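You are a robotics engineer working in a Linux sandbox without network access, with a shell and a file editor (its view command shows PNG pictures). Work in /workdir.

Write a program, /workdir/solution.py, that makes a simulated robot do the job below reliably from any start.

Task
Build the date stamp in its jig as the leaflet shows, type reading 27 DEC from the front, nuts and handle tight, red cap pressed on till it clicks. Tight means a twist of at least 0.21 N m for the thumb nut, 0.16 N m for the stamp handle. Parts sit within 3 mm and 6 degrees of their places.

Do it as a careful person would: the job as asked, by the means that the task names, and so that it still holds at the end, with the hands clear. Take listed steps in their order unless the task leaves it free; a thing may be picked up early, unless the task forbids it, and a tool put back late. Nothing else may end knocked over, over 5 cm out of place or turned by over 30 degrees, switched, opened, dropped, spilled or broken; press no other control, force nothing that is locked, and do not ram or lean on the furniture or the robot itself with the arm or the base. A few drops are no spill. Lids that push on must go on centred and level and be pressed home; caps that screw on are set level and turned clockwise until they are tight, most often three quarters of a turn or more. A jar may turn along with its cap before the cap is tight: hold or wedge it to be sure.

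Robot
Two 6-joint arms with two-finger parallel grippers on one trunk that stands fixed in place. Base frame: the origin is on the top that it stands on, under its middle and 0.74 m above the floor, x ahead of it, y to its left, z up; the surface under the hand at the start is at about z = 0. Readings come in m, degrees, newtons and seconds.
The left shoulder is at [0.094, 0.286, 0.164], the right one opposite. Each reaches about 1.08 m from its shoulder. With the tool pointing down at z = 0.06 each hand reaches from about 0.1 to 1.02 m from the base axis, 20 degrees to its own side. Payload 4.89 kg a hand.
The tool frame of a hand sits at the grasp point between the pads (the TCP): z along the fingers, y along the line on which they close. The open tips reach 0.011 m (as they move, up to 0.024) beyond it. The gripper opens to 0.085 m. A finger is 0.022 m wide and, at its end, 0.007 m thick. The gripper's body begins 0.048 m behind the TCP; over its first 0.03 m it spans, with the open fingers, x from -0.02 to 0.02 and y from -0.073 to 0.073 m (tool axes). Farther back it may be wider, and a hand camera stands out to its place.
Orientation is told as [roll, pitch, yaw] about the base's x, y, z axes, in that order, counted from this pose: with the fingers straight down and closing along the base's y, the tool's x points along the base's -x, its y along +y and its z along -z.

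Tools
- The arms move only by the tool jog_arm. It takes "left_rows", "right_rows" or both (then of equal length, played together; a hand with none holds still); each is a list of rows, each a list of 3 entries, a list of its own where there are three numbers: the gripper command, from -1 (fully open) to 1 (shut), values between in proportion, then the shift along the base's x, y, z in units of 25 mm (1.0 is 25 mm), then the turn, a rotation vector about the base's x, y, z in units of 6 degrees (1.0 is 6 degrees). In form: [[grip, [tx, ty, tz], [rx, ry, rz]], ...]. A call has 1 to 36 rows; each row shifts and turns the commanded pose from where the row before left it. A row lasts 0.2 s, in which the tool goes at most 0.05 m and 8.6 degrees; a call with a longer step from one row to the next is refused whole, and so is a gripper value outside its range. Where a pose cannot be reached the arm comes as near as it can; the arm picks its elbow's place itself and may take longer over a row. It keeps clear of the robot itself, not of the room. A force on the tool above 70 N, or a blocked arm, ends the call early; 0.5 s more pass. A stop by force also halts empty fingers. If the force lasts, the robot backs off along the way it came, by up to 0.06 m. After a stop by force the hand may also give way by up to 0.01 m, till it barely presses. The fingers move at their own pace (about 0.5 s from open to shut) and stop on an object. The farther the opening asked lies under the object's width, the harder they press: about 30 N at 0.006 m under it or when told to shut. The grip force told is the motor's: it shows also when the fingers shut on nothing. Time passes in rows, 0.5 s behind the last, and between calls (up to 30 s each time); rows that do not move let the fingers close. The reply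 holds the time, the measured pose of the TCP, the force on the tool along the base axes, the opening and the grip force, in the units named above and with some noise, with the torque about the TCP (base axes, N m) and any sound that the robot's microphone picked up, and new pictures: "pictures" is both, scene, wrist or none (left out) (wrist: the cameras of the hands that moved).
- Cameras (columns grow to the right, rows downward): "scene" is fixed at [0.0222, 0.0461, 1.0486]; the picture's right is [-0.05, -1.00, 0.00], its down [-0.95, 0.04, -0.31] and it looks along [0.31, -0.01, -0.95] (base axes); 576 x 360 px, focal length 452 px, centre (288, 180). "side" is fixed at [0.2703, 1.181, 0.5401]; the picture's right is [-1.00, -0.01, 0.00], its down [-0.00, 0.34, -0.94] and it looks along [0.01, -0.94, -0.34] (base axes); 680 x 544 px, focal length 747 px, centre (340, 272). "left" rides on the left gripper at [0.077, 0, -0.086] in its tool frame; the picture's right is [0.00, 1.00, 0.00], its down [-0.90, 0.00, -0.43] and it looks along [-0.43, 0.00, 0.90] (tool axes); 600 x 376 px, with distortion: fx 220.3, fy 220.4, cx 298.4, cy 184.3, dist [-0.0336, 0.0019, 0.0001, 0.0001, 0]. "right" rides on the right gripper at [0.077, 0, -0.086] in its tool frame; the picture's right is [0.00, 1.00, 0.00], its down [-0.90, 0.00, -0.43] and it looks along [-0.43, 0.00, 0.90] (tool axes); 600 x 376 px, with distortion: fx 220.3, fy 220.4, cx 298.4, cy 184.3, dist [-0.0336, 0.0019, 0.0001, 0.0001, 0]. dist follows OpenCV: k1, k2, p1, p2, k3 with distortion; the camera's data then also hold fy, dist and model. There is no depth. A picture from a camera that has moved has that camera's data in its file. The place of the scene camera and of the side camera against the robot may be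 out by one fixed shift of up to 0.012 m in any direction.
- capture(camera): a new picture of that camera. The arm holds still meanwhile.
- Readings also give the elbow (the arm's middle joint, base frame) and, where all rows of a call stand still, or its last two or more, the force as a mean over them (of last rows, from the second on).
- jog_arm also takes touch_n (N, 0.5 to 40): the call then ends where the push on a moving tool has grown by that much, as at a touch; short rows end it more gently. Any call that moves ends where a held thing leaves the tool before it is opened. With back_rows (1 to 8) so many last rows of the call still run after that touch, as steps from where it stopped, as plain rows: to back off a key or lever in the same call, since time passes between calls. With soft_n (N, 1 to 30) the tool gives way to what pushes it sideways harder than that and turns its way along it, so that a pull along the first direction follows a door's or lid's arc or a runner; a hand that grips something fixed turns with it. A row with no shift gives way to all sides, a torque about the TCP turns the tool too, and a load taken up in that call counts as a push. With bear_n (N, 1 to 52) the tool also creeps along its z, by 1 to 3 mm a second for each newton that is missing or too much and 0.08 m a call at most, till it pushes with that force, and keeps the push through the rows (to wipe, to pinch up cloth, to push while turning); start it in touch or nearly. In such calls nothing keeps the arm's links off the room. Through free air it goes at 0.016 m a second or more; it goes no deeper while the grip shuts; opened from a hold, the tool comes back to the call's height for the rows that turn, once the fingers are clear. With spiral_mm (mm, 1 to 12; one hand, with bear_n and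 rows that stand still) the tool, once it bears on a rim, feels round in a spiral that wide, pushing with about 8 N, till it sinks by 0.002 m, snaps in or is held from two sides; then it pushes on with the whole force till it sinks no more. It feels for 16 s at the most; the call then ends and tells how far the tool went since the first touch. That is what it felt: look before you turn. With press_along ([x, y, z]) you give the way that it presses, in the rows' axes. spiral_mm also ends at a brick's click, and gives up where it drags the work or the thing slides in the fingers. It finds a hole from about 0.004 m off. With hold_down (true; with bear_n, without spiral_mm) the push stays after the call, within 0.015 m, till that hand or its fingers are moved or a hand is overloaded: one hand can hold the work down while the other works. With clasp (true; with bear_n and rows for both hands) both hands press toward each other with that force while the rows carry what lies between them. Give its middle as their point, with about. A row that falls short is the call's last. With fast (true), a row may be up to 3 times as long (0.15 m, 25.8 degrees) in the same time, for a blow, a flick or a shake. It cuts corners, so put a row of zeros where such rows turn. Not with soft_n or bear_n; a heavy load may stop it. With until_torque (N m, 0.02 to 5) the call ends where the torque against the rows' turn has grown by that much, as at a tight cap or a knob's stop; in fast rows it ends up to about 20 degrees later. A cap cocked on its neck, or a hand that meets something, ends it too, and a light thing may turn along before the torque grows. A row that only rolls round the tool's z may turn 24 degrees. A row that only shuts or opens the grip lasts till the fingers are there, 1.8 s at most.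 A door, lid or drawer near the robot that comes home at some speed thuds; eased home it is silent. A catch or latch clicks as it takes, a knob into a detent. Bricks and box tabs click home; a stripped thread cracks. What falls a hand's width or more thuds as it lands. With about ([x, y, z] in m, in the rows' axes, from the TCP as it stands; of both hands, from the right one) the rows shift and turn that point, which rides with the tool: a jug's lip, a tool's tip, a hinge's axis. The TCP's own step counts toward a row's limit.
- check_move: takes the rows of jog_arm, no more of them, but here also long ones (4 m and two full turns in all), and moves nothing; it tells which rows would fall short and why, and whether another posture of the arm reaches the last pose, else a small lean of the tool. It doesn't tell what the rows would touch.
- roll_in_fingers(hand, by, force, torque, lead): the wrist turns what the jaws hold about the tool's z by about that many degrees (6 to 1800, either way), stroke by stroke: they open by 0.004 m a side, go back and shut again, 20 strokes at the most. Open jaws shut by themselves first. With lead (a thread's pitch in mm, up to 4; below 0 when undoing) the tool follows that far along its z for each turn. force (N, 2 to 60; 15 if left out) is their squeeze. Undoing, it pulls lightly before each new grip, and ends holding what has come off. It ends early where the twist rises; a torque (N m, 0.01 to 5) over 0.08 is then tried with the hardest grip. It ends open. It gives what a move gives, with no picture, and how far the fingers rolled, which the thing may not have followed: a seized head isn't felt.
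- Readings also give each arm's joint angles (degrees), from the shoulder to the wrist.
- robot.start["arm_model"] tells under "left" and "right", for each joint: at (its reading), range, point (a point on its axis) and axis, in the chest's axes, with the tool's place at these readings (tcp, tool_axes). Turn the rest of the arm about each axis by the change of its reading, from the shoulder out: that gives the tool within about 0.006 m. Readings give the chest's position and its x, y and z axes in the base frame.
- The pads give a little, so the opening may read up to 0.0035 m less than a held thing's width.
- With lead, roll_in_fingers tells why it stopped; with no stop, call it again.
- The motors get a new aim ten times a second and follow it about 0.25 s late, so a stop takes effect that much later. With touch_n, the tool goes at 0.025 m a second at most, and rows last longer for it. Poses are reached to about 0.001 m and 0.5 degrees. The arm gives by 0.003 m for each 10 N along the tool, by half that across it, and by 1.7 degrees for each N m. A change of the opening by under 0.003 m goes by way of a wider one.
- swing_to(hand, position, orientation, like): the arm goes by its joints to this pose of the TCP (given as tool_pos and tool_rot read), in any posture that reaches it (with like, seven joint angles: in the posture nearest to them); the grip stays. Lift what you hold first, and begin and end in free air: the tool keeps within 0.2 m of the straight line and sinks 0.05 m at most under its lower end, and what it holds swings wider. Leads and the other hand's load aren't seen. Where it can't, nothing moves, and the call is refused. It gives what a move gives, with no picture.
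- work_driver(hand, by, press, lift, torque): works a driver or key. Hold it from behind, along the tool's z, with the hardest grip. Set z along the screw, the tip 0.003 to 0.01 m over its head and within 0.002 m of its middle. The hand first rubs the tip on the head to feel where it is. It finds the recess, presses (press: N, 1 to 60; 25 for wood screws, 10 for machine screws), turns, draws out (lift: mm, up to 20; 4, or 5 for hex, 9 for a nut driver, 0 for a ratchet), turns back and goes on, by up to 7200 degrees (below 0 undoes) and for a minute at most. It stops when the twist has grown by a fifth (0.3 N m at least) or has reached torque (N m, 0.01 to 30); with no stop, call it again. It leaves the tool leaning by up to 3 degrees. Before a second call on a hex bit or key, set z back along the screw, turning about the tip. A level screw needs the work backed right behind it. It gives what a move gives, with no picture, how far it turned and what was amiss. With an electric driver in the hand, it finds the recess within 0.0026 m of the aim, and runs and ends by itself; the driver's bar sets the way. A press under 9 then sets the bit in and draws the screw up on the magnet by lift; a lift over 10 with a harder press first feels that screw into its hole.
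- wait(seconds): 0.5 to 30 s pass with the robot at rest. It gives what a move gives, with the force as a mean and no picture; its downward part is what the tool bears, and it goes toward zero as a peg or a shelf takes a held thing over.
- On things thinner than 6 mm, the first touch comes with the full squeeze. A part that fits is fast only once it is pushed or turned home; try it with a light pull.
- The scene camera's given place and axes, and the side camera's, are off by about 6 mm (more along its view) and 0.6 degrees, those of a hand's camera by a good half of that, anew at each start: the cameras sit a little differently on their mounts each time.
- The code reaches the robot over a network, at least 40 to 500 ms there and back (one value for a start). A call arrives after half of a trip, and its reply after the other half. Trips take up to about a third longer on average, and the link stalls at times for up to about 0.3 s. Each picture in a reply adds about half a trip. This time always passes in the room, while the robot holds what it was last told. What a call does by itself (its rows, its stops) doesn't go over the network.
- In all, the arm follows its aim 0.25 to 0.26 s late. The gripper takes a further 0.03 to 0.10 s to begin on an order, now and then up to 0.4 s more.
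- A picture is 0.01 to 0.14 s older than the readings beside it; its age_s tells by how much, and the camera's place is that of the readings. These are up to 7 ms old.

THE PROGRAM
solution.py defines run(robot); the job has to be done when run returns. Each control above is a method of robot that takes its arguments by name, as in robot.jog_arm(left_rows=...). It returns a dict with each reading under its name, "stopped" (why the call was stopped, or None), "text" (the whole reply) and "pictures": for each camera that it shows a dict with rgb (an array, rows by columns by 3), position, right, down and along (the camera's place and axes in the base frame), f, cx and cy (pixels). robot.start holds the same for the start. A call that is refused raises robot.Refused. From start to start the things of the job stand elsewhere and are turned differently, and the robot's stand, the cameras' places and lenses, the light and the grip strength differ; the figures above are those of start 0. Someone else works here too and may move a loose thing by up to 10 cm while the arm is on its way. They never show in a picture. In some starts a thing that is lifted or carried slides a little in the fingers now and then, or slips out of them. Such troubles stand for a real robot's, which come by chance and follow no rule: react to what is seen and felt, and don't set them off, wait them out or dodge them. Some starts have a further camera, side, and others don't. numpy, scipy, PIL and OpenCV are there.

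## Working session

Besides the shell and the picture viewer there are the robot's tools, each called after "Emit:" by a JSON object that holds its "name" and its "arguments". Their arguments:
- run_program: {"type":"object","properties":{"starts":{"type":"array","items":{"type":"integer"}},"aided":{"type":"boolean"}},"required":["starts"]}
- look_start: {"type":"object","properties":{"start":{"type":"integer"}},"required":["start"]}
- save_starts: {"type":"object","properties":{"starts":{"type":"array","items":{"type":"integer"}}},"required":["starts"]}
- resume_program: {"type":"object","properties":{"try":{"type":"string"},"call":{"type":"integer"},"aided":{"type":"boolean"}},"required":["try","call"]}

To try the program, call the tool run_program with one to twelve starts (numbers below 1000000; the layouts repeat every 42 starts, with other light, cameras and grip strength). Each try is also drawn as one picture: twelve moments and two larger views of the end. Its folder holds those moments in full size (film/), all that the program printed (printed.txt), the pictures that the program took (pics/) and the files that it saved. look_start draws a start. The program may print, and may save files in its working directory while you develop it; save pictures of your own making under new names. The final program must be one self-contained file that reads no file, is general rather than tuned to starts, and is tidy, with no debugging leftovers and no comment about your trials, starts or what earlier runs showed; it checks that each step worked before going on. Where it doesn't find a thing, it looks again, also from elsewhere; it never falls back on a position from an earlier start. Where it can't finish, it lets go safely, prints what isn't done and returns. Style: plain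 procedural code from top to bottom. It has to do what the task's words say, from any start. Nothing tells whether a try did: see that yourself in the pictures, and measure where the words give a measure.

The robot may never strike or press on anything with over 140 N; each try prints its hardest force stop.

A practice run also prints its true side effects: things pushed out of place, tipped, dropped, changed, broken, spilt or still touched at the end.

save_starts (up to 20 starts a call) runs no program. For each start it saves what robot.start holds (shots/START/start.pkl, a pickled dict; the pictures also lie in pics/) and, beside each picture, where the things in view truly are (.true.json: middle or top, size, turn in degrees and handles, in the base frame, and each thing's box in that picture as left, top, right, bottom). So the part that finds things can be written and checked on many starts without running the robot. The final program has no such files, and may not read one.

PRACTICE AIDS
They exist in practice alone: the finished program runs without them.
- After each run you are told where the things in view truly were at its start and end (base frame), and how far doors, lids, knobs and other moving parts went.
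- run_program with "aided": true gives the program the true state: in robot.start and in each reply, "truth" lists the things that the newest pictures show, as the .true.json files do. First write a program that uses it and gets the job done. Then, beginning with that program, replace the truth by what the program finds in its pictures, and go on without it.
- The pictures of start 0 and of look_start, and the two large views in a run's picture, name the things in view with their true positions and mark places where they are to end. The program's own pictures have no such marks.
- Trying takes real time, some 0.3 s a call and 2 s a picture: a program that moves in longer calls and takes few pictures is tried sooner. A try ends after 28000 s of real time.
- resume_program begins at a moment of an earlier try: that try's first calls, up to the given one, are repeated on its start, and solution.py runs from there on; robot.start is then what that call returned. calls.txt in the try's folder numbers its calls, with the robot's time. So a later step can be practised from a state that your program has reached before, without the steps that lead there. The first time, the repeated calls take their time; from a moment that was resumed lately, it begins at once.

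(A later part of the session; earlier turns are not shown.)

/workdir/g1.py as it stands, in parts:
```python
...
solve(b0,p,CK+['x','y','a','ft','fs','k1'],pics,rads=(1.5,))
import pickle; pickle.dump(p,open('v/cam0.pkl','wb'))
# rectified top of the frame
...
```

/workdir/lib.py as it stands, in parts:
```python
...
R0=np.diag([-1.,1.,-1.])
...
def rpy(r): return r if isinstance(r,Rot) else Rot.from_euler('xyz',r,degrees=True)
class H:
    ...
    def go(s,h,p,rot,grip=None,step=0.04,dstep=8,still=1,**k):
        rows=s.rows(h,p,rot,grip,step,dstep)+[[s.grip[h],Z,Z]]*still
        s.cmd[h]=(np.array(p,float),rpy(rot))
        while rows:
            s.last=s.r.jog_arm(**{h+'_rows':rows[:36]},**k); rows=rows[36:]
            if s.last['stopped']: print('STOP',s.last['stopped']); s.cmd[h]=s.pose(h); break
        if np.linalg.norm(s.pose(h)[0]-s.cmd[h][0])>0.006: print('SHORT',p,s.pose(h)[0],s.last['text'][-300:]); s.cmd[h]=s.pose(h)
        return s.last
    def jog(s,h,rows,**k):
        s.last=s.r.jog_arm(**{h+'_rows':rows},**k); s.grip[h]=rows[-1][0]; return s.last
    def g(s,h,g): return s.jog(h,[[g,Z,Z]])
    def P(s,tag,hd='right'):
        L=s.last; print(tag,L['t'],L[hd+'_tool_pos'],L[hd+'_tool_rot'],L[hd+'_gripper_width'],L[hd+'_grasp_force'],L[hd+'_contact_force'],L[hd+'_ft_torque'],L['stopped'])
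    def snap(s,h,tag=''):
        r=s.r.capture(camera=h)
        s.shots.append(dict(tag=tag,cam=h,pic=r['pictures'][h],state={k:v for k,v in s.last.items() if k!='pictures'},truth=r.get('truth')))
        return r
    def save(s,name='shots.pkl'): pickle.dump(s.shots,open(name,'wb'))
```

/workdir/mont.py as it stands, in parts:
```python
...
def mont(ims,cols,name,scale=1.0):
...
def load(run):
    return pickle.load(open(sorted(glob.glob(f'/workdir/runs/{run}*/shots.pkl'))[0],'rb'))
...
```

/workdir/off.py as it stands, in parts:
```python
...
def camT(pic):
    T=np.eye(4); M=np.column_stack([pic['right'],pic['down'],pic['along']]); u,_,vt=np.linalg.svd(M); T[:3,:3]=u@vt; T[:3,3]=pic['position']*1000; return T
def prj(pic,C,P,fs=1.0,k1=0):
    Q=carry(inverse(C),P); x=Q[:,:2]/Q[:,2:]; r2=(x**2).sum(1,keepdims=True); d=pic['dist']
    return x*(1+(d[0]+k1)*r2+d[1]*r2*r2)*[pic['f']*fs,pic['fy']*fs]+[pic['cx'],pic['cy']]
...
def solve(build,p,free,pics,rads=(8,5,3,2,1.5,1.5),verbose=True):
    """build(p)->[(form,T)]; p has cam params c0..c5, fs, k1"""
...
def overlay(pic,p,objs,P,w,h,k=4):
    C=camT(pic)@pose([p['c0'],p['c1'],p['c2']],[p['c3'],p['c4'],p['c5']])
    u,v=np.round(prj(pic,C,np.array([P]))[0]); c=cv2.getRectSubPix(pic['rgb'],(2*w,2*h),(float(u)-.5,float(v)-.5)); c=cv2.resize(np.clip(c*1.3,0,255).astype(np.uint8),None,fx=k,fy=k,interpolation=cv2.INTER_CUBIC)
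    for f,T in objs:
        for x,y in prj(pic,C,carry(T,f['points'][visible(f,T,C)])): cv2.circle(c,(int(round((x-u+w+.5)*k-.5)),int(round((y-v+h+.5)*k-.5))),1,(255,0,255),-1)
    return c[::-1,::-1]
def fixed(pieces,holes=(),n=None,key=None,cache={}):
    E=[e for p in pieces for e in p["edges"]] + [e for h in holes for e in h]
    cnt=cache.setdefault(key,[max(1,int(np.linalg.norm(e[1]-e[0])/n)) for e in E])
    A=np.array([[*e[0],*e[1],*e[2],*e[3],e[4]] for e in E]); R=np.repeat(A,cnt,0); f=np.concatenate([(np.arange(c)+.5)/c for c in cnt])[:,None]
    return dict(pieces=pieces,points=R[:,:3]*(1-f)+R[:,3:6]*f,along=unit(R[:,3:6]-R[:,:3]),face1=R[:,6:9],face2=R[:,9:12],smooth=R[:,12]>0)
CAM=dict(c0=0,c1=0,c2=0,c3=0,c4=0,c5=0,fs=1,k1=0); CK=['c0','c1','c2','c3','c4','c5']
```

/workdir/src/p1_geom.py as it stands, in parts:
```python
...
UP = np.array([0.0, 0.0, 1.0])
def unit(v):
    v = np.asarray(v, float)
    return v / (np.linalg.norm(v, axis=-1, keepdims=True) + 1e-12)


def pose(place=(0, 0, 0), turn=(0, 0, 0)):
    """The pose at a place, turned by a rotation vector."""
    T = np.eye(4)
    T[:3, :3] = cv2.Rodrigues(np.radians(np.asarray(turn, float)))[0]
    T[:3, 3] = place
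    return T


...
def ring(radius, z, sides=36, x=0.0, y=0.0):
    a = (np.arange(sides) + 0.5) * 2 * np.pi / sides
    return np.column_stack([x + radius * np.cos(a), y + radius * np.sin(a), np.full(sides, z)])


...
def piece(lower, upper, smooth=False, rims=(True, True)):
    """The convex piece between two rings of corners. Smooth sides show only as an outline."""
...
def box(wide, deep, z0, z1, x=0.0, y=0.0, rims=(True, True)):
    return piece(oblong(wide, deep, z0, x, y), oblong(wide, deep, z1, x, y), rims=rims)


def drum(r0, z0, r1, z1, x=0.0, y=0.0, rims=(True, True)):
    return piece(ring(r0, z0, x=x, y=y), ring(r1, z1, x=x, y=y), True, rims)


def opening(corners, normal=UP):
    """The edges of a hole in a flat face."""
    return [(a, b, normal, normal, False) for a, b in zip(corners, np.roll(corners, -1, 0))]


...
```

View /workdir/v/a.png

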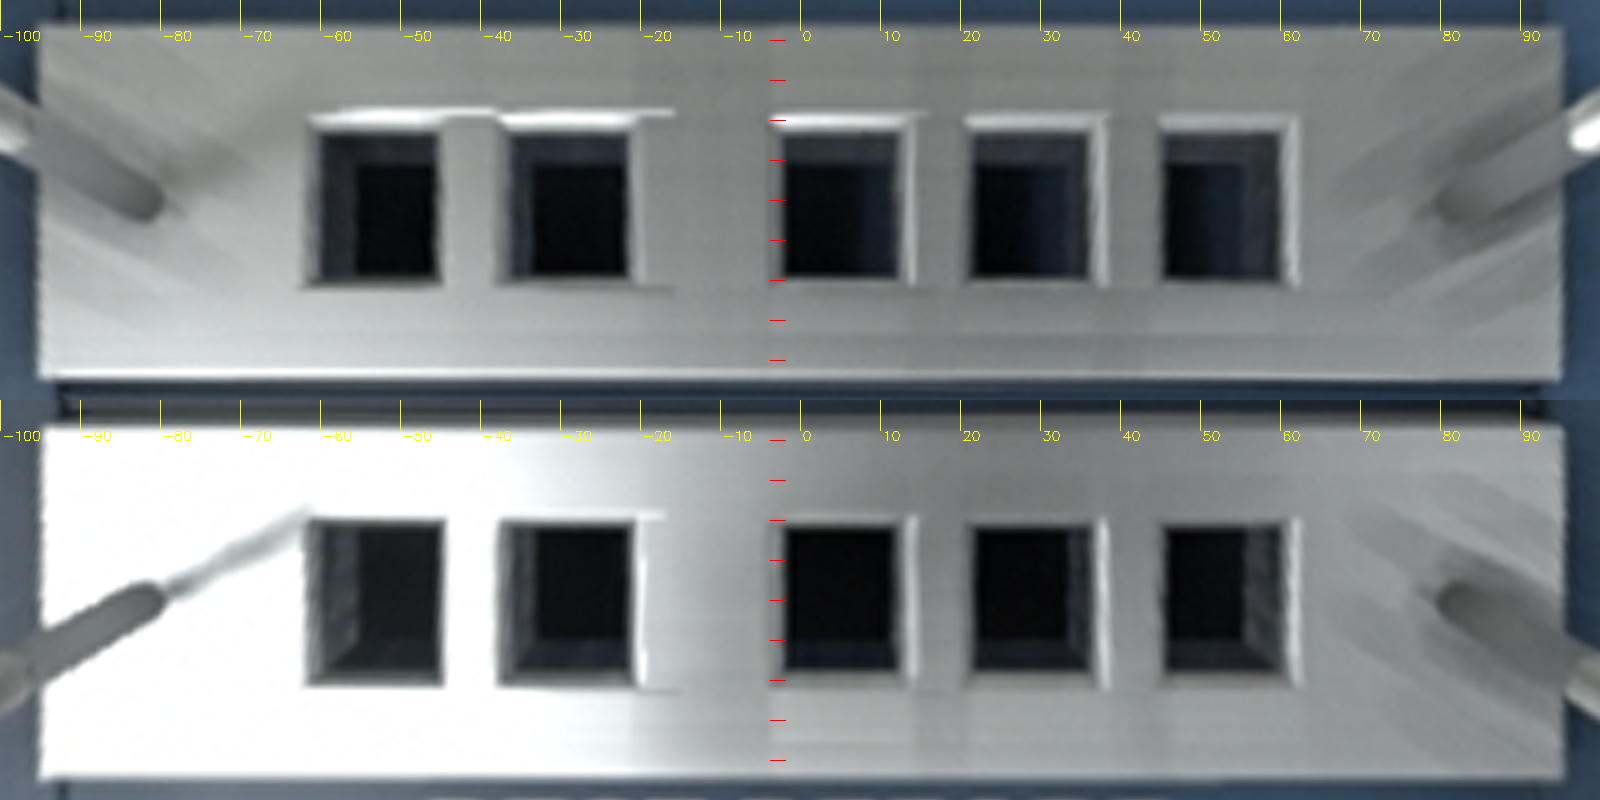

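```bash
cd /workdir; cat > g2.py <<'E'
from off import *
import pickle
S=load('007'); S5=load('005'); c=pickle.load(open('v/cam0.pkl','rb')); c={k:c[k] for k in CAM}
pics=lambda t:[s['pic'] for s in S if s['tag']==t]
P6=lambda p: pose([p['x'],p['y'],p['z']],[p['rx'],p['ry'],0])@pose(turn=[0,0,p['a']])
Z6=dict(z=0,rx=0,ry=0,a=0); out=[]
def posts(p): return [(fixed([drum(p['r'],36,p['r'],p['h'],x=x,rims=(False,False)) for x in(p['xa'],p['xb'])]+[drum(p['r'],p['h'],p['r2'],p['h2'],x=x,rims=(False,True)) for x in(p['xa'],p['xb'])],n=1.5,key='p'),pose([309.75+p['y'],44.97,0],[0,0,-90.06]))]
p=solve(posts,dict(c,r=3,h=74,r2=2,h2=76,xa=-82,xb=82,y=0),['r','h2','xa','xb','y'],pics('jig'),rads=(3,2,1.5))
def blk(p): return [(fixed([box(p['sw'],p['sd'],0,p['sh'],rims=(True,False)),box(p['w'],p['d'],p['sh'],p['h'])],n=1,key='b'),P6(p))]
p=solve(blk,dict(c,**{**Z6,'a':138},x=234,y=59,sw=14,sd=18,sh=22,w=20,d=24,h=40),['x','y','a','sw','sd','sh','w','d','h'],pics('two'),rads=(4,3,2,1.5,1.5))
out+=[overlay(pics('two')[i],p,blk(p),[234,59,25],40,40) for i in (1,3)]
def nut(p): return [(fixed([drum(p['cr'],0,p['cr'],p['ch'],rims=(True,False)),piece(ring(p['r'],p['ch'],12),ring(p['r'],p['h'],12),True)],[opening(ring(p['hr'],p['h']))],n=1,key='n'),P6(p))]
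p=solve(nut,dict(c,**{**Z6,'a':-92,'z':8},x=305,y=-266,cr=7,ch=5,r=14.2,h=15,hr=3),['x','y','a','ch','r','h','hr'],pics('nut')[:3]+pics('handle')[:4],rads=(4,3,2,1.5,1.5))
out+=[overlay(pics('nut')[i],p,nut(p),[305,-266,16],40,40) for i in (2,)]
L=pics('nut')[:3]+[s['pic'] for s in S5[11:15]]+pics('jig')[2:3]+pics('jig')[10:11]
p=solve(nut,dict(p,x=283,y=-122,z=7,rx=-53,ry=0,a=0,ch=5,h=15),['x','y','z','rx','ry','a'],L,rads=(8,6,4,3,2,1.5,1.5))
p=solve(nut,p,['x','y','z','rx','ry','a','cr','ch','h','r'],L,rads=(2,1.5,1.5))
out+=[overlay(L[i],p,nut(p),[283,-116,12],40,40) for i in (0,)]
def cap(p): return [(fixed([drum(p['r'],0,p['r'],p['h1'],rims=(True,False)),drum(p['r'],p['h1'],p['r2'],p['h'],rims=(False,True))],n=1,key='c'),P6(p))]
L=pics('cap')+pics('handle')+[s['pic'] for s in S5[16:23]]
p=solve(cap,dict(c,**Z6,x=292,y=-413,r=16,h1=13,r2=14,h=15),['x','y','r','h1','r2'],L,rads=(4,3,2,1.5,1.5))
out+=[overlay(L[i],p,cap(p),[292,-413,8],40,40) for i in (1,)]
def plate(p): return [(fixed([box(p['l'],p['w'],0,p['t']),drum(p['sr'],p['t'],p['sr'],p['sh'],rims=(False,True))],[opening(ring(p['hr'],p['t'],x=x*p['hx'])) for x in(-1,1)],n=2,key='pl'),pose([p['x'],p['y'],p['z']],[0,0,p['a']])@pose(turn=[p['rx'],p['ry'],0]))]
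L=pics('plate')+[s['pic'] for s in S5[3:5]+S5[21:23]]
p=solve(plate,dict(c,x=400,y=-268,z=9.5,rx=0,ry=-6,a=112,l=190,w=28,t=6,sr=3,sh=21,hr=3.5,hx=82),['x','y','z','rx','ry','a'],L,rads=(8,6,4,3,2))
p=solve(plate,p,['x','y','z','rx','ry','a','l','w','t','sr','sh','hr','hx'],L,rads=(4,3,2,1.5,1.5))
mont(out,5,'a.png')
o2=[overlay(L[i],p,plate(p),[400,-268,15],200,70,4) for i in (5,)]
# handle: rectified onto a vertical plane through its axis
hs=[]
for pic in [S5[13]['pic'],S5[14]['pic'],S5[19]['pic'],S5[18]['pic']]:
    C=camT(pic)@pose([c['c0'],c['c1'],c['c2']],[c['c3'],c['c4'],c['c5']]); o=np.array([286,-320,8.]); s=unit(np.cross(o-C[:3,3],UP))
    X,Y=np.meshgrid(np.arange(-25,25,0.125),np.arange(85,-8,-0.125)); P=o+X.reshape(-1,1)*s+Y.reshape(-1,1)*UP
    uv=prj(pic,C,P).reshape(*X.shape,2).astype(np.float32); im=np.clip(cv2.remap(pic['rgb'],uv[...,0],uv[...,1],cv2.INTER_CUBIC)*1.4,0,255).astype(np.uint8)
    for y in range(0,81,5): cv2.line(im,(195,(85-y)*8),(205,(85-y)*8),(255,255,0)); cv2.putText(im,str(y),(210,(85-y)*8),0,0.4,(255,255,0))
    hs.append(im)
mont([np.vstack([np.hstack(out),o2[0],np.hstack(hs)])],1,'a.png')
E
python3 g2.py
```

```text
r=2.88(0.03) h2=76.80(0.07) xa=-82.06(0.05) xb=82.20(0.05) y=0.12(0.03) | med res 0.28
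x=233.27(0.03) y=59.03(0.03) a=137.96(0.19) sw=12.87(0.26) sd=17.88(0.19) sh=21.14(0.18) w=19.71(0.07) d=23.78(0.07) h=40.62(0.07) | med res 0.24
x=304.47(0.07) y=-266.62(0.05) a=-93.34(1.18) ch=6.59(0.30) r=13.95(0.05) h=15.70(0.14) hr=3.12(0.06) | med res 0.30
x=283.23(0.07) y=-122.65(0.06) z=8.35(0.06) rx=-53.96(0.24) ry=-5.88(0.28) a=1.69(1.23) | med res 0.31
x=283.23(0.07) y=-122.66(0.10) z=8.42(0.09) rx=-54.06(0.26) ry=-5.99(0.29) a=1.60(1.19) cr=7.26(0.14) ch=4.90(0.12) h=15.10(0.11) r=13.79(0.05) | med res 0.28
x=291.22(0.06) y=-413.47(0.06) r=15.49(0.05) h1=23.47(30.61) r2=16.08(0.07) | med res 0.38
x=398.93(0.03) y=-267.69(0.04) z=12.12(0.06) rx=-0.88(0.17) ry=-5.74(0.05) a=111.91(0.03) | med res 0.29
x=398.93(0.04) y=-267.58(0.05) z=10.17(0.11) rx=-1.07(0.24) ry=-5.82(0.05) a=111.92(0.03) l=190.15(0.15) w=27.83(0.06) t=8.05(0.11) sr=2.85(0.06) sh=21.56(0.24) hr=3.43(0.04) hx=82.09(0.07) | med res 0.19
```

View /workdir/v/a.png

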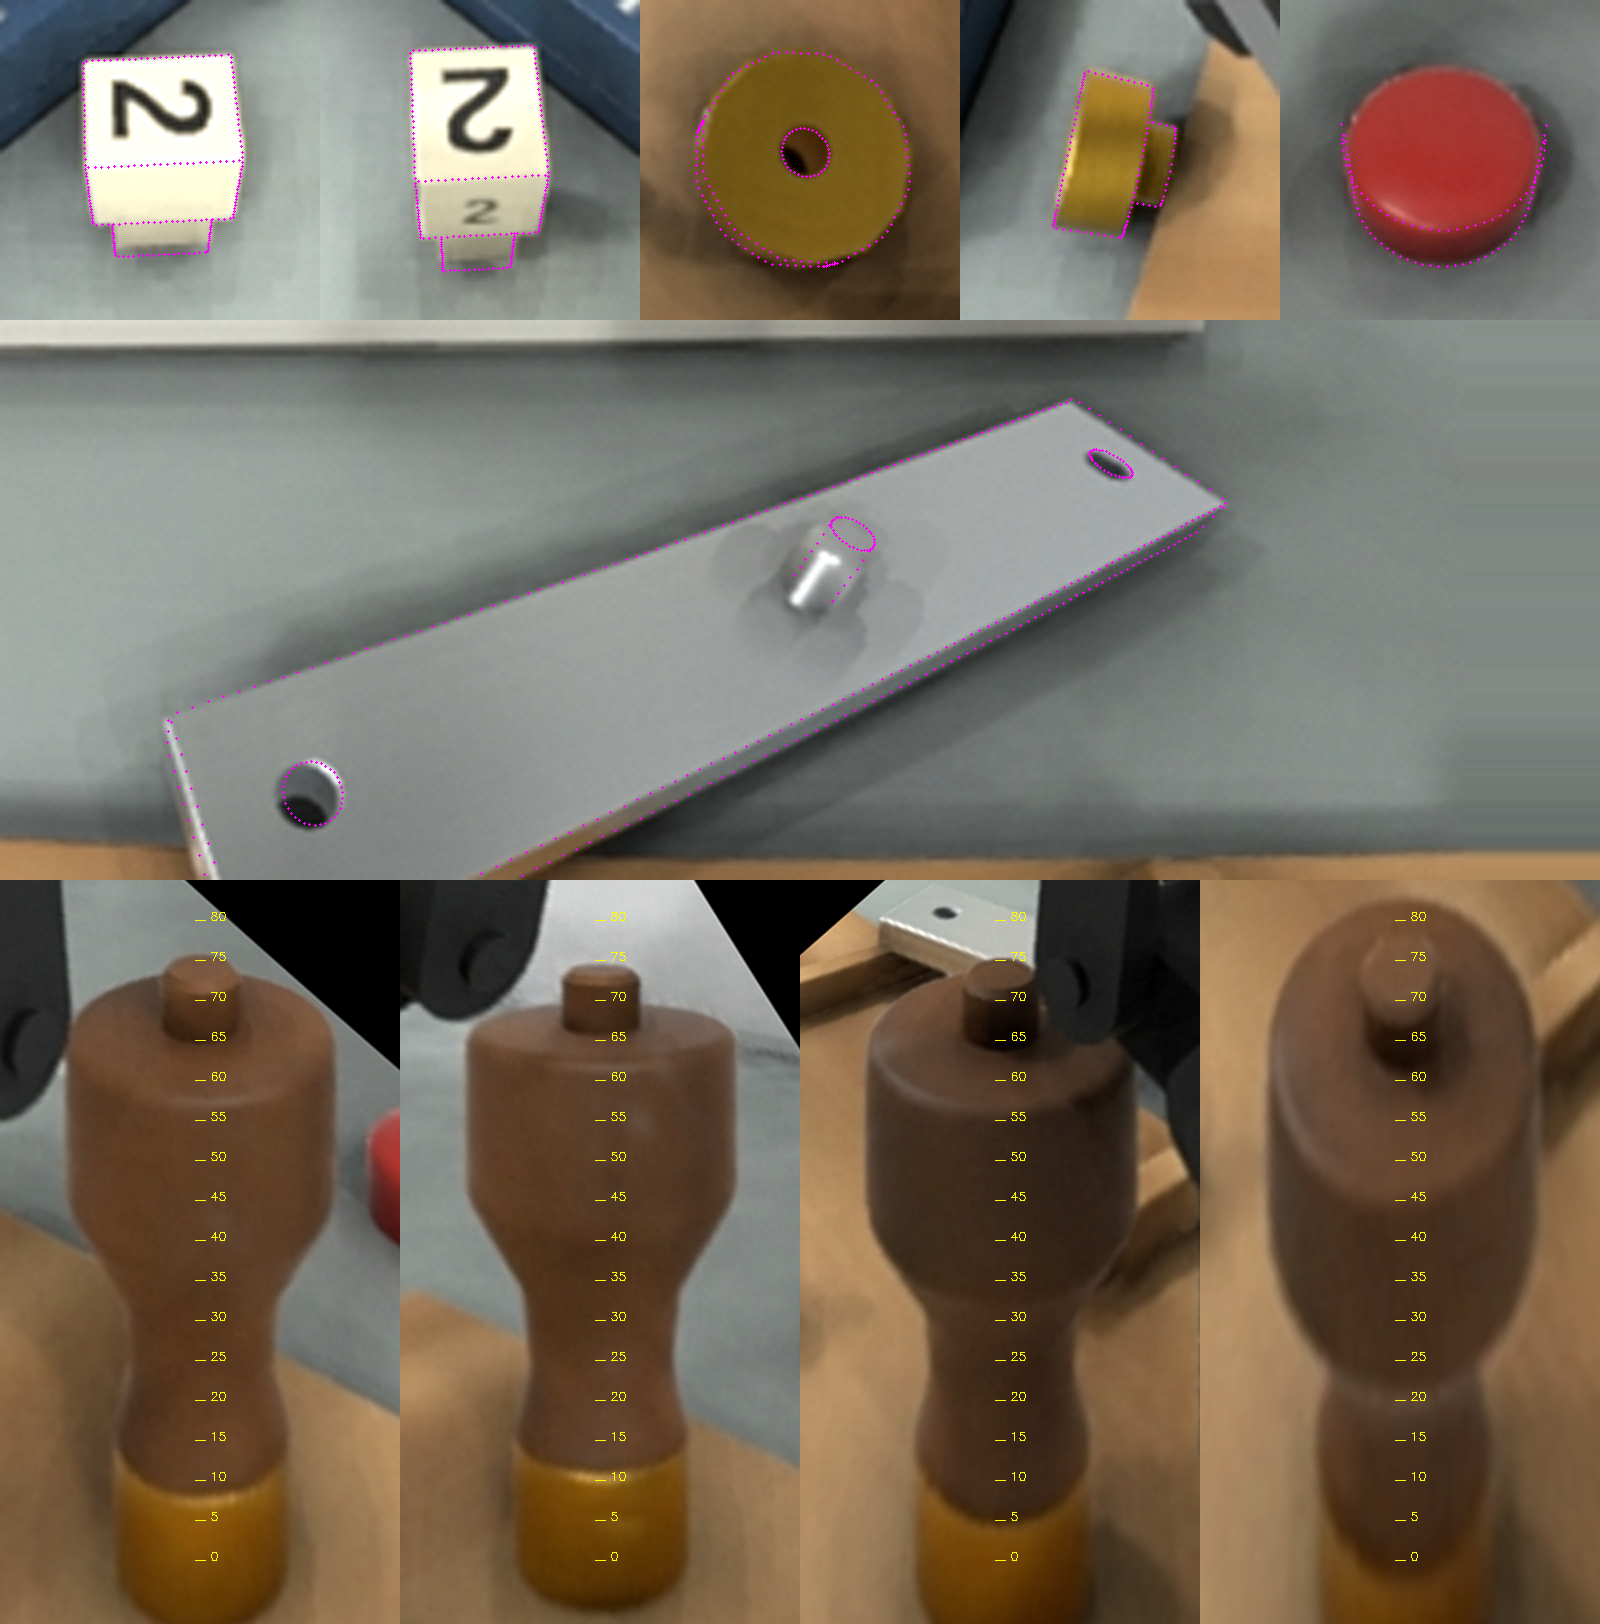

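```bash
cd /workdir; cat > exp1.py <<'E'
import sys, os, time
sys.path.insert(0,'/workdir')
import lib, numpy as np
from lib import Z, rpy, R0
G=lambda w:1-2*w/85
def truth(h):
    T={}
    for c in ('scene',):
        for t in h.r.capture(camera=c)['truth']: T.setdefault(t['name'],[]).append(t)
    return T
def fine(h,hd,p,r):
    p=np.array(p,float); aim=p.copy()
    for i in range(4):
        h.go(hd,aim,r,still=2); e=p-h.pose(hd)[0]
        print('   fine',i,np.round(e*1000,1))
        if np.linalg.norm(e[:2])<0.0004: break
        aim[:2]+=e[:2]*0.7; h.go(hd,aim+[0,0,0.006],r,still=0)
    return aim
def short(L): return [l for l in L['text'].split('\n') if not any(l.startswith(k) for k in ('left_','right_','chest','t:'))]
def run(robot):
    t0=time.time()
    h=lib.H(robot); J=np.array([0.36,0.045])
    h.go('right',[0.40,-0.3,0.33],Z); h.go('left',[0.42,0.4,0.3],Z)
    pos={'two':(367,409,20,-153),'seven':(270,159,20,75)}
    T=truth(h)
    for n,x in (('two',-53),('seven',-29),('letter d',5),('letter e',29),('letter c',53)):
        t=T['type block '+n][0]; c=np.array(t['centre']); hd='left'
        yaw=t['yaw']; fy=-90
        if yaw>60 or yaw<-170: yaw=(yaw+360)%360-180; fy=90
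        z=c[2]+0.004+0.0238
        h.go(hd,[c[0],c[1],0.13],[0,0,yaw],grip=G(40)); h.snap(hd,'above')
        h.go(hd,[c[0],c[1],z],[0,0,yaw],step=0.02,still=2); h.P('at',hd)
        h.g(hd,1); h.P('grip',hd); gp,gr=h.pose(hd)
        off=gr.inv().apply(c-gp); off[1]=0
        h.go(hd,[c[0],c[1],0.13],[0,0,yaw]); h.snap(hd,'held')
        o=rpy([0,0,fy]).apply(off); tgt=np.array([J[0],J[1]-x/1000,0.034])-o
        h.go(hd,[tgt[0],tgt[1],0.13],[0,0,fy])
        aim=fine(h,hd,tgt+[0,0,0.024],[0,0,fy]); h.snap(hd,'over')
        h.go(hd,aim+[0,0,-0.028],[0,0,fy],step=0.002,still=0,touch_n=8); h.P('in',hd); print('   left',np.round((h.pose(hd)[0]-tgt)*1000,1),short(h.last))
        h.last=robot.wait(seconds=.5); h.P('  wait',hd)
        h.g(hd,G(36)); h.go(hd,[tgt[0],tgt[1],0.13],[0,0,fy]); h.snap(hd,'done')
    h.go('left',[0.42,0.4,0.3],Z)
    hd='right'
    t=truth(h)['stamp top plate'][0]; c=np.array(t['centre']); yaw=t['yaw']
    h.go(hd,[0.42,-0.1,0.13],[0,0,yaw],grip=G(45)); h.go(hd,[c[0],c[1],0.13],[0,0,yaw]); h.snap(hd,'above')
    fine(h,hd,[c[0],c[1],0.025],[0,0,yaw]); h.g(hd,1); h.P('grip',hd); gp,gr=h.pose(hd); off=gr.inv().apply(np.array([c[0],c[1],0])-gp); off[1]=0
    h.go(hd,[c[0],c[1],0.13],[0,0,yaw]); h.snap(hd,'held'); h.P('held',hd)
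    tgt=np.array([J[0],J[1],0.054])-rpy([0,0,90]).apply(off)
    h.go(hd,[tgt[0],tgt[1],0.13],[0,0,90]); aim=fine(h,hd,tgt+[0,0,0.026],[0,0,90]); h.snap(hd,'over')
    h.go(hd,aim+[0,0,-0.03],[0,0,90],step=0.002,still=0,touch_n=10); h.P('in',hd); print('   left',np.round((h.pose(hd)[0]-tgt)*1000,1),short(h.last))
    h.g(hd,G(45)); h.go(hd,[tgt[0],tgt[1],0.15],[0,0,90]); h.snap(hd,'done')
    h.go(hd,[0.33,-0.1,0.15],Z); h.snap(hd,'done'); h.go(hd,[0.35,0.045,0.12],Z); h.snap(hd,'done')
    h.save(); print('real',time.time()-t0)
E
cp exp1.py solution.py
```

```text
(no output)
```

Emit:
{"name": "run_program", "arguments": {"starts": [26], "aided": true}}

```text
start 26: the program ran to its end; ended at 164 s after 124 calls; force stops 0; side effects: none; picture: runs/008_start26/film.png
truly, at the start (base frame, m): type block letter c middle [0.347, 0.336, 0.026], turned -97.0 degrees; type block seven middle [0.27, 0.159, 0.02], turned 75.0 degrees; type block letter e middle [0.334, 0.222, 0.026], turned -97.0 degrees; type block two middle [0.367, 0.409, 0.02], turned -153.0 degrees; type block letter d middle [0.398, 0.253, 0.026], turned -97.0 degrees; stamp top plate middle [0.47, -0.098, 0.011], turned 67.0 degrees; thumb nut middle [0.343, -0.155, 0.016], turned 59.0 degrees; thumb nut middle [0.33, -0.205, 0.016], turned -90.0 degrees; stamp handle middle [0.33, -0.265, 0.045], turned -90.0 degrees; red handle cap middle [0.33, -0.323, 0.016], turned -90.0 degrees; date stamp leaflet middle [0.639, -0.216, 0.133], turned -92.0 degrees; type block letter n middle [0.403, 0.291, 0.026], turned -97.0 degrees; stamp frame middle [0.36, 0.045, 0.048], turned -90.0 degrees; green staff t-shirt middle [0.607, 0.193, 0.044]; blue stamp jig middle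 [0.36, 0.045, 0.014], turned -90.0 degrees; type block one middle [0.339, 0.26, 0.026], turned -97.0 degrees
truly, at the end (base frame, m): type block letter c middle [0.36, -0.009, 0.034], turned -90.0 degrees; type block seven middle [0.436, 0.118, 0.012], turned 86.0 degrees; type block letter e middle [0.36, 0.015, 0.034], turned -90.0 degrees; type block two middle [0.36, 0.097, 0.034], turned -89.0 degrees; type block letter d middle [0.36, 0.04, 0.034], turned -90.0 degrees; stamp top plate middle [0.36, 0.044, 0.065], turned 90.0 degrees; thumb nut middle [0.343, -0.155, 0.016], turned 60.0 degrees; thumb nut middle [0.33, -0.205, 0.016], turned -90.0 degrees; stamp handle middle [0.33, -0.265, 0.045], turned -90.0 degrees; red handle cap middle [0.33, -0.323, 0.016], turned -90.0 degrees; stamp frame middle [0.36, 0.044, 0.048], turned -90.0 degrees; blue stamp jig middle [0.36, 0.045, 0.014], turned -90.0 degrees; type block five middle [0.393, 0.215, 0.026], turned -97.0 degrees; type block one middle [0.338, 0.26, 0.026], turned -97.0 degrees; type case middle [0.369, 0.276, 0.013], turned -97.0 degrees; type block letter n middle [0.402, 0.291, 0.026], turned -97.0 degrees
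["left joints allow a turn about the tool's z of: [120.0, -220.0]", "stopped in row 14 (left hand): the force on the tool changed by as much as was asked; the commanded pose now lies on the row's line, as far along as the tool got"]
  wait 104.6 [0.3592, 0.0156, 0.0619] [-0.3, 0.0, -90.4] 0.024 22.3 [-0.5, 0.3, 0.4] [-0.01, -0.03, -0.01] None
at 111.7 [0.3465, 0.3365, 0.0524] [0.3, 0.1, -96.6] 0.0399 0.3 [-0.1, 0.3, 0.4] [-0.02, 0.0, -0.02] None
grip 112.7 [0.3465, 0.3365, 0.0525] [0.3, 0.1, -96.6] 0.0241 23.4 [-0.3, 0.3, 0.2] [-0.03, 0.02, 0.01] None
   fine 0 [-1.2  0.2  0.3]
   fine 1 [-0.3 -0.   0.9]
STOP stopped in row 14 (left hand): the force on the tool changed by as much as was asked; the commanded pose now lies on the row's line, as far along as the tool got
in 123.9 [0.3601, -0.0079, 0.0606] [0.1, 0.2, -89.9] 0.0241 23.0 [-0.6, 0.6, 0.5] [0.03, 0.0, -0.01] stopped in row 14 (left hand): the force on the tool changed by as much as was asked; the commanded pose now lies on the row's line, as far along as the tool got
   left [ 0.1 -0.4  0.1] ["left joints allow a turn about the tool's z of: [120.0, -220.0]", "stopped in row 14 (left hand): the force on the tool changed by as much as was asked; the commanded pose now lies on the row's line, as far along as the tool got"]
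  wait 125.1 [0.3601, -0.0079, 0.0606] [0.1, 0.2, -89.9] 0.0241 22.7 [0.6, -0.5, 0.5] [0.01, -0.02, 0.0] None
   fine 0 [-1.7 -0.2 -1.4]
   fine 1 [ 1.3  0.1 -0.2]
   fine 2 [ 0.2  0.4 -0.4]
   fine 3 [ 0.5  0.4 -0.8]
grip 145.2 [0.4709, -0.0979, 0.0328] [0.1, 0.0, 67.0] 0.0075 22.4 [-0.3, -0.8, 3.8] [-0.01, 0.01, 0.0] None
held 146.6 [0.4688, -0.1, 0.1306] [0.2, 0.1, 67.0] 0.0075 22.4 [0.9, 0.1, -0.8] [-0.01, 0.06, -0.02] None
   fine 0 [ 0.4 -1.  -0.1]
   fine 1 [-0.2 -0.1  0.1]
STOP stopped in row 15 (right hand): the force on the tool changed by as much as was asked; the commanded pose now lies on the row's line, as far along as the tool got
in 156.1 [0.3602, 0.0445, 0.0866] [0.1, 0.1, 90.0] 0.0075 23.0 [-1.2, 0.2, 0.4] [-0.02, 0.0, -0.01] stopped in row 15 (right hand): the force on the tool changed by as much as was asked; the commanded pose now lies on the row's line, as far along as the tool got
   left [ 0.2 -0.9 -0.2] ["right joints allow a turn about the tool's z of: [220.0, -120.0]", "stopped in row 15 (right hand): the force on the tool changed by as much as was asked; the commanded pose now lies on the row's line, as far along as the tool got"]
real 243.0399534702301
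```

```bash
cd /workdir; grep -v STOP runs/008_start26/printed.txt | sed -e 's/stopped in row.*//; s/\["left joints.*//' | cut -c1-150 | head -42; python3 -c "
from mont import *
S=load('008')
mont([S[i]['pic']['rgb'][::-1,::-1][40:300,100:500] for i in (1,2,4,5,6,18,20,21,22,23,24,25)],4,'a.png')
"
```

```text
at 10.9 [0.3689, 0.407, 0.0499] [0.0, -0.1, -151.8] 0.0397 0.1 [-0.5, -0.5, 0.1] [0.03, 0.0, -0.04] None
grip 11.9 [0.3689, 0.407, 0.0502] [0.0, -0.1, -151.8] 0.024 22.5 [0.6, 0.7, 0.8] [0.0, 0.02, -0.01] None
   fine 0 [-2.6  2.4 -1.3]
   fine 1 [-0.6  0.6 -1. ]
   fine 2 [ 0.1  0.3 -1.7]
in 25.2 [0.3594, 0.099, 0.0643] [-0.3, -0.1, -89.1] 0.024 22.5 [-1.1, 1.8, 5.4] [-0.08, 0.06, -0.01] None
   left [-0.6  0.3  0.1] 
  wait 26.3 [0.3594, 0.099, 0.0643] [-0.2, -0.1, -89.1] 0.024 22.6 [-1.5, 1.4, 4.5] [-0.05, 0.06, 0.01] None
at 32.8 [0.272, 0.158, 0.0502] [0.0, 0.0, -103.9] 0.0398 0.1 [-0.4, 0.4, -0.1] [0.0, -0.01, 0.01] None
grip 33.8 [0.272, 0.158, 0.0504] [0.0, 0.0, -103.9] 0.0243 22.9 [0.9, 0.1, 0.1] [-0.01, -0.01, -0.01] None
SHORT [np.float64(0.36), np.float64(0.07449026039662365), 0.13] [0.3268 0.1041 0.1321]  0.0851
right_grasp_force: 0.1
right_joint angles: [-2.4, -21.7, 0.0, 109.8, 88.1, 90.0, -2.4]
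right_elbow: [-0.0968, -0.4073, 0.5574]
left joints allow a turn about the tool's z of: [0.0, -350.0]
chest position: [-0.0001, -0.0, 0.1641]
chest axes: [[1.0, 0.0, 0.0], [0.0, 1.0, 0.0], [0.0, 0.0, 1.0]]
SHORT [0.36       0.07449026 0.0884    ] [0.3268 0.1032 0.1318]  0.0851
right_grasp_force: 0.1
right_joint angles: [-2.4, -21.7, 0.0, 109.8, 88.1, 90.0, -2.4]
right_elbow: [-0.0968, -0.4073, 0.5574]
left joints allow a turn about the tool's z of: [0.0, -350.0]
chest position: [-0.0001, -0.0, 0.1641]
chest axes: [[1.0, 0.0, 0.0], [0.0, 1.0, 0.0], [0.0, 0.0, 1.0]]
   fine 0 [ 33.2 -28.7 -43.4]
SHORT [0.38324    0.05439344 0.0944    ] [0.3266 0.1014 0.1314]  0.0851
right_grasp_force: 0.1
right_joint angles: [-2.4, -21.7, 0.0, 109.8, 88.1, 90.0, -2.4]
right_elbow: [-0.0968, -0.4073, 0.5574]
left joints allow a turn about the tool's z of: [0.0, -350.0]
chest position: [-0.0001, -0.0, 0.1641]
chest axes: [[1.0, 0.0, 0.0], [0.0, 1.0, 0.0], [0.0, 0.0, 1.0]]
SHORT [0.38324    0.05439344 0.0884    ] [0.3263 0.1004 0.1313]  0.0851
right_grasp_force: 0.1
right_joint angles: [-2.4, -21.7, 0.0, 109.8, 88.1, 90.0, -2.4]
right_elbow: [-0.0968, -0.4073, 0.5574]
left joints allow a turn about the tool's z of: [0.0, -350.0]
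chest position: [-0.0001, -0.0, 0.1641]
chest axes: [[1.0, 0.0, 0.0], [0.0, 1.0, 0.0], [0.0, 0.0, 1.0]]
   fine 1 [ 33.7 -25.9 -42.9]
SHORT [0.40683    0.03625662 0.0944    ] [0.3264 0.0996 0.1302]  0.0851
right_grasp_force: 0.0
```

View /workdir/v/a.png

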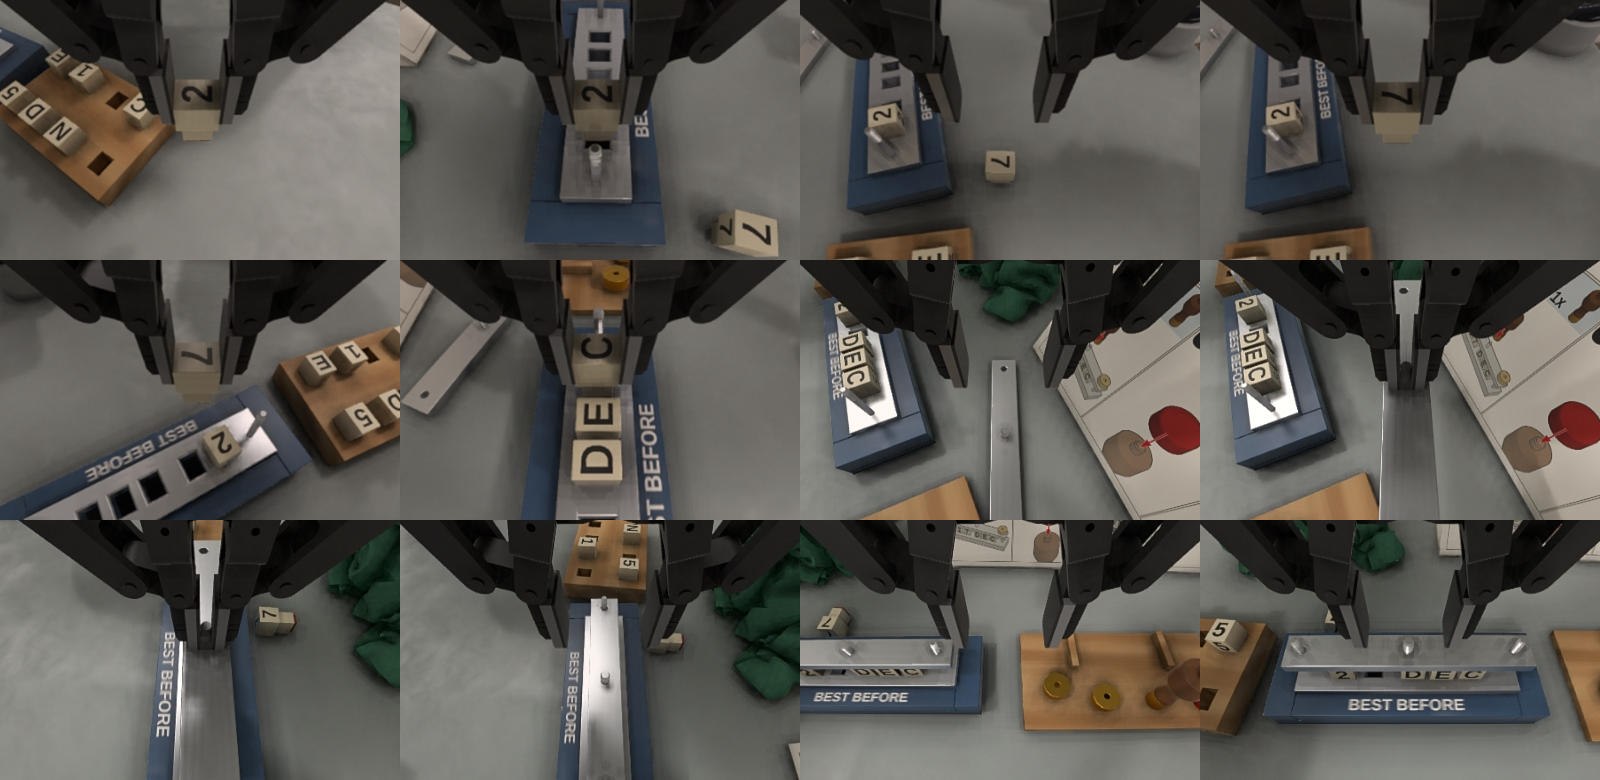

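```bash
cd /workdir; tail -2 runs/008_start26/calls.txt; cat > exp2.py <<'E'
import sys, os, time
sys.path.insert(0,'/workdir')
import lib, numpy as np
from lib import Z, rpy, R0
from exp1 import G, truth
def fine(h,hd,p,r):
    p=np.array(p,float); aim=p.copy()
    for i in range(4):
        h.go(hd,aim,r,still=2); e=p-h.pose(hd)[0]
        print('   fine',i,np.round(e*1000,1))
        if np.linalg.norm(e[:2])<0.0004 or i==3: break
        aim[:2]+=e[:2]*0.5; h.go(hd,aim+[0,0,0.006],r,still=0)
    return aim
def short(L): return [l for l in L['text'].split('\n') if not any(l.startswith(k) for k in ('left_','right_','chest','t:'))]
def run(robot):
    t0=time.time()
    h=lib.H(robot); J=np.array([0.36,0.0445]); hd='right'
    def roll(**k):
        t=time.time(); h.last=robot.roll_in_fingers(hand=hd,**k); h.P('roll %s'%k,hd); print('    ',short(h.last),h.last['right_joint angles'][-1],'real',round(time.time()-t)); h.cmd[hd]=h.pose(hd); h.grip[hd]=G(h.last[hd+'_gripper_width']*1000)
    for c,x in (([0.343,-0.155],82),([0.33,-0.205],-82)):
        h.go(hd,[c[0],c[1],0.14],[0,0,90],grip=G(45)); h.snap(hd,'above')
        fine(h,hd,[c[0],c[1],0.008+0.0055+0.0236],[0,0,90]); h.g(hd,1); h.P('grip',hd); gp,gr=h.pose(hd); off=gr.inv().apply(np.array([c[0],c[1],0.008])-gp); off[1]=0
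        h.go(hd,[c[0],c[1],0.14],[0,0,90]); h.snap(hd,'held')
        tgt=np.array([J[0],J[1]-x/1000,0.062])-rpy([0,0,90]).apply(off); print('seat at',tgt)
        h.go(hd,[tgt[0],tgt[1],0.14],[0,0,90]); aim=fine(h,hd,tgt+[0,0,0.018],[0,0,90]); h.snap(hd,'over')
        h.go(hd,aim+[0,0,-0.02],[0,0,90],step=0.001,still=0,touch_n=4); h.P('on',hd); print('   left',np.round((h.pose(hd)[0]-tgt)*1000,1)); h.snap(hd,'on')
        if x>0:
            roll(by=180,lead=1.0); h.snap(hd,'r')
            roll(by=720,lead=1.0); h.snap(hd,'r')
            roll(by=1800,lead=1.0); h.snap(hd,'r')
        break
    h.save(); print('real',time.time()-t0)
E
cp exp2.py solution.py
```

```text
123 163.6 s jog_arm
124 163.7 s capture
```

Emit:
{"name": "resume_program", "arguments": {"try": "008_start26", "call": 123, "aided": true}}

```text
start 26: the program ran to its end; ended at 312 s after 29 calls; force stops 0; side effects: none; picture: runs/009_start26/film.png
truly, at the start (base frame, m): type block letter c middle [0.347, 0.336, 0.026], turned -97.0 degrees; type block seven middle [0.27, 0.159, 0.02], turned 75.0 degrees; type block letter e middle [0.334, 0.222, 0.026], turned -97.0 degrees; type block two middle [0.367, 0.409, 0.02], turned -153.0 degrees; type block letter d middle [0.398, 0.253, 0.026], turned -97.0 degrees; stamp top plate middle [0.47, -0.098, 0.011], turned 67.0 degrees; thumb nut middle [0.343, -0.155, 0.016], turned 59.0 degrees; thumb nut middle [0.33, -0.205, 0.016], turned -90.0 degrees; stamp handle middle [0.33, -0.265, 0.045], turned -90.0 degrees; red handle cap middle [0.33, -0.323, 0.016], turned -90.0 degrees; date stamp leaflet middle [0.639, -0.216, 0.133], turned -92.0 degrees; type block letter n middle [0.403, 0.291, 0.026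], turned -97.0 degrees; stamp frame middle [0.36, 0.045, 0.048], turned -90.0 degrees; green staff t-shirt middle [0.607, 0.193, 0.044]; blue stamp jig middle [0.36, 0.045, 0.014], turned -90.0 degrees; type block one middle [0.339, 0.26, 0.026], turned -97.0 degrees
truly, at the end (base frame, m): type block letter c middle [0.36, -0.007, 0.034], turned -90.0 degrees; type block seven middle [0.395, 0.059, 0.041], turned -50.0 degrees; type block letter e middle [0.333, 0.222, 0.026], turned -97.0 degrees; type block two middle [0.36, 0.099, 0.034], turned -90.0 degrees; type block letter d middle [0.36, 0.04, 0.034], turned -90.0 degrees; stamp top plate middle [0.361, 0.045, 0.065], turned 90.0 degrees; thumb nut middle [0.361, -0.037, 0.07], turned -142.0 degrees; thumb nut middle [0.33, -0.205, 0.016], turned -90.0 degrees; stamp handle middle [0.33, -0.265, 0.045], turned -90.0 degrees; red handle cap middle [0.33, -0.323, 0.016], turned -90.0 degrees; stamp frame middle [0.361, 0.045, 0.048], turned -90.0 degrees; blue stamp jig middle [0.36, 0.045, 0.014], turned -90.0 degrees; stamp parts board middle [0.36, -0.235, 0.011], turned -90.0 degrees; type block five middle [0.393, 0.215, 0.026], turned -97.0 degrees; type block letter n middle [0.402, 0.291, 0.026], turned -97.0 degrees; type block one middle [0.337, 0.26, 0.026], turned -97.0 degrees
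   fine 0 [-1.2  0.2 -1.2]
   fine 1 [-1.4  1.1 -1. ]
   fine 2 [-0.4  0.4 -1.5]
   fine 3 [-0.3  0.3 -1. ]
grip 173.0 [0.3433, -0.1553, 0.0381] [0.3, -0.2, 90.4] 0.0271 22.5 [-0.3, 0.3, -0.1] [0.0, 0.02, 0.0] None
seat at [ 0.36       -0.03769702  0.09210202]
   fine 0 [-0.5  0.4  1.6]
   fine 1 [-0.6  0.5  0.4]
   fine 2 [-0.5  0.5  0.8]
   fine 3 [-0.5  0.5  0. ]
STOP stopped in row 15 (right hand): the force on the tool changed by as much as was asked; the commanded pose now lies on the row's line, as far along as the tool got
on 187.2 [0.3605, -0.0381, 0.0983] [0.4, -0.2, 90.4] 0.0267 23.1 [0.2, 0.2, 0.3] [0.03, 0.04, 0.02] stopped in row 15 (right hand): the force on the tool changed by as much as was asked; the commanded pose now lies on the row's line, as far along as the tool got
   left [ 0.5 -0.4  6.2]
roll {'by': 180, 'lead': 1.0} 195.2 [0.3604, -0.0376, 0.0978] [-0.4, 0.2, -89.7] 0.0414 0.1 [0.0, 1.1, 0.3] [0.0, 0.0, -0.01] None
     ['fingers rolled: 180.0', 'strokes: 2'] 125.3 real 16
roll {'by': 720, 'lead': 1.0} 243.3 [0.3594, -0.0383, 0.0975] [0.0, 0.4, -89.6] 0.0405 0.0 [-0.1, -0.4, -0.7] [0.02, 0.02, -0.02] None
     ['fingers rolled: 720.0', 'strokes: 5'] 125.2 real 65
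roll {'by': 1800, 'lead': 1.0} 312.1 [0.3604, -0.0364, 0.0946] [1.0, 0.0, -119.8] 0.0391 0.0 [0.2, -0.4, 0.7] [0.03, 0.01, 0.0] None
     ['fingers rolled: 1110.0', 'strokes: 7'] 156.2 real 92
real 213.5812976360321
```

```bash
cd /workdir; tail -3 runs/009_start26/calls.txt; cat > exp3.py <<'E'
import sys, os, time
sys.path.insert(0,'/workdir')
import lib, numpy as np
from lib import Z, rpy, R0
from exp1 import G, truth
from exp2 import fine
import re
def short(L): return [l for l in L['text'].split('\n') if not re.match(r'(left|right)_(tool|contact|ft|grip|grasp|joint|elbow)|chest|t:',l)]
def run(robot):
    t0=time.time()
    h=lib.H(robot); J=np.array([0.3605,0.045]); hd='right'
    print(robot.start['text'][-900:])
    h.grip[hd]=G(40)
    def roll(**k):
        t=time.time(); h.last=robot.roll_in_fingers(hand=hd,**k); h.P('roll %s'%k,hd); print('    ',short(h.last),h.last['right_joint angles'][-1],'real',round(time.time()-t)); h.cmd[hd]=h.pose(hd); h.grip[hd]=G(h.last[hd+'_gripper_width']*1000)
    roll(by=180,lead=1.0,torque=0.28)
    # own check of the twist
    h.g(hd,1); h.P('shut')
    for i in range(4):
        h.jog(hd,[[1,Z,[0,0,-0.5]],[1,Z,Z],[1,Z,Z]],until_torque=0.3); h.P('turn'); print(short(h.last))
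        if h.last['stopped']: break
    h.g(hd,G(42)); h.cmd[hd]=h.pose(hd)
    h.go(hd,h.cmd[hd][0]+[0,0,0.06],h.cmd[hd][1]); h.go(hd,[0.33,-0.205,0.15],[0,0,0])
    c=[0.33,-0.205]; x=-82
    h.go(hd,[c[0],c[1],0.14],[0,0,90],grip=G(45))
    h.go(hd,[c[0],c[1],0.008+0.0055+0.0236],[0,0,90],still=2); h.g(hd,1); h.P('grip',hd); gp,gr=h.pose(hd); off=gr.inv().apply(np.array([c[0],c[1],0.008])-gp); off[1]=0
    h.go(hd,[c[0],c[1],0.14],[0,0,90])
    tgt=np.array([J[0],J[1]-x/1000,0.062])-rpy([0,0,180]).apply(off); print('seat at',tgt)
    h.go(hd,[tgt[0],tgt[1],0.14],[0,0,180]); aim=fine(h,hd,tgt+[0,0,0.018],[0,0,180])
    h.go(hd,aim+[0,0,-0.02],[0,0,180],step=0.002,still=0,touch_n=4); h.P('on',hd); print('   left',np.round((h.pose(hd)[0]-tgt)*1000,1),short(h.last))
    for k in range(9):
        t=time.time()
        h.jog(hd,[[1,[0,0,-0.04/15],[0,0,-4]]]*12,until_torque=0.08); h.P('stroke'); print('   ',short(h.last),h.last['right_joint angles'][-1],round(time.time()-t))
        if h.last['stopped']: break
        h.jog(hd,[[G(38),Z,Z]]*2+[[G(38),Z,[0,0,4]]]*12+[[1,Z,Z]]*3); h.P('back')
    roll(by=360,lead=1.0,torque=0.28)
    h.go(hd,h.cmd[hd][0]+[0,0,0.06],h.cmd[hd][1],grip=G(45)); h.go(hd,[0.33,-0.1,0.15],[0,0,0]); h.snap(hd)
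    h.save(); print('real',time.time()-t0)
E
cp exp3.py solution.py
```

```text
150 243.4 s capture
151 312.1 s roll_in_fingers
152 312.2 s capture
```

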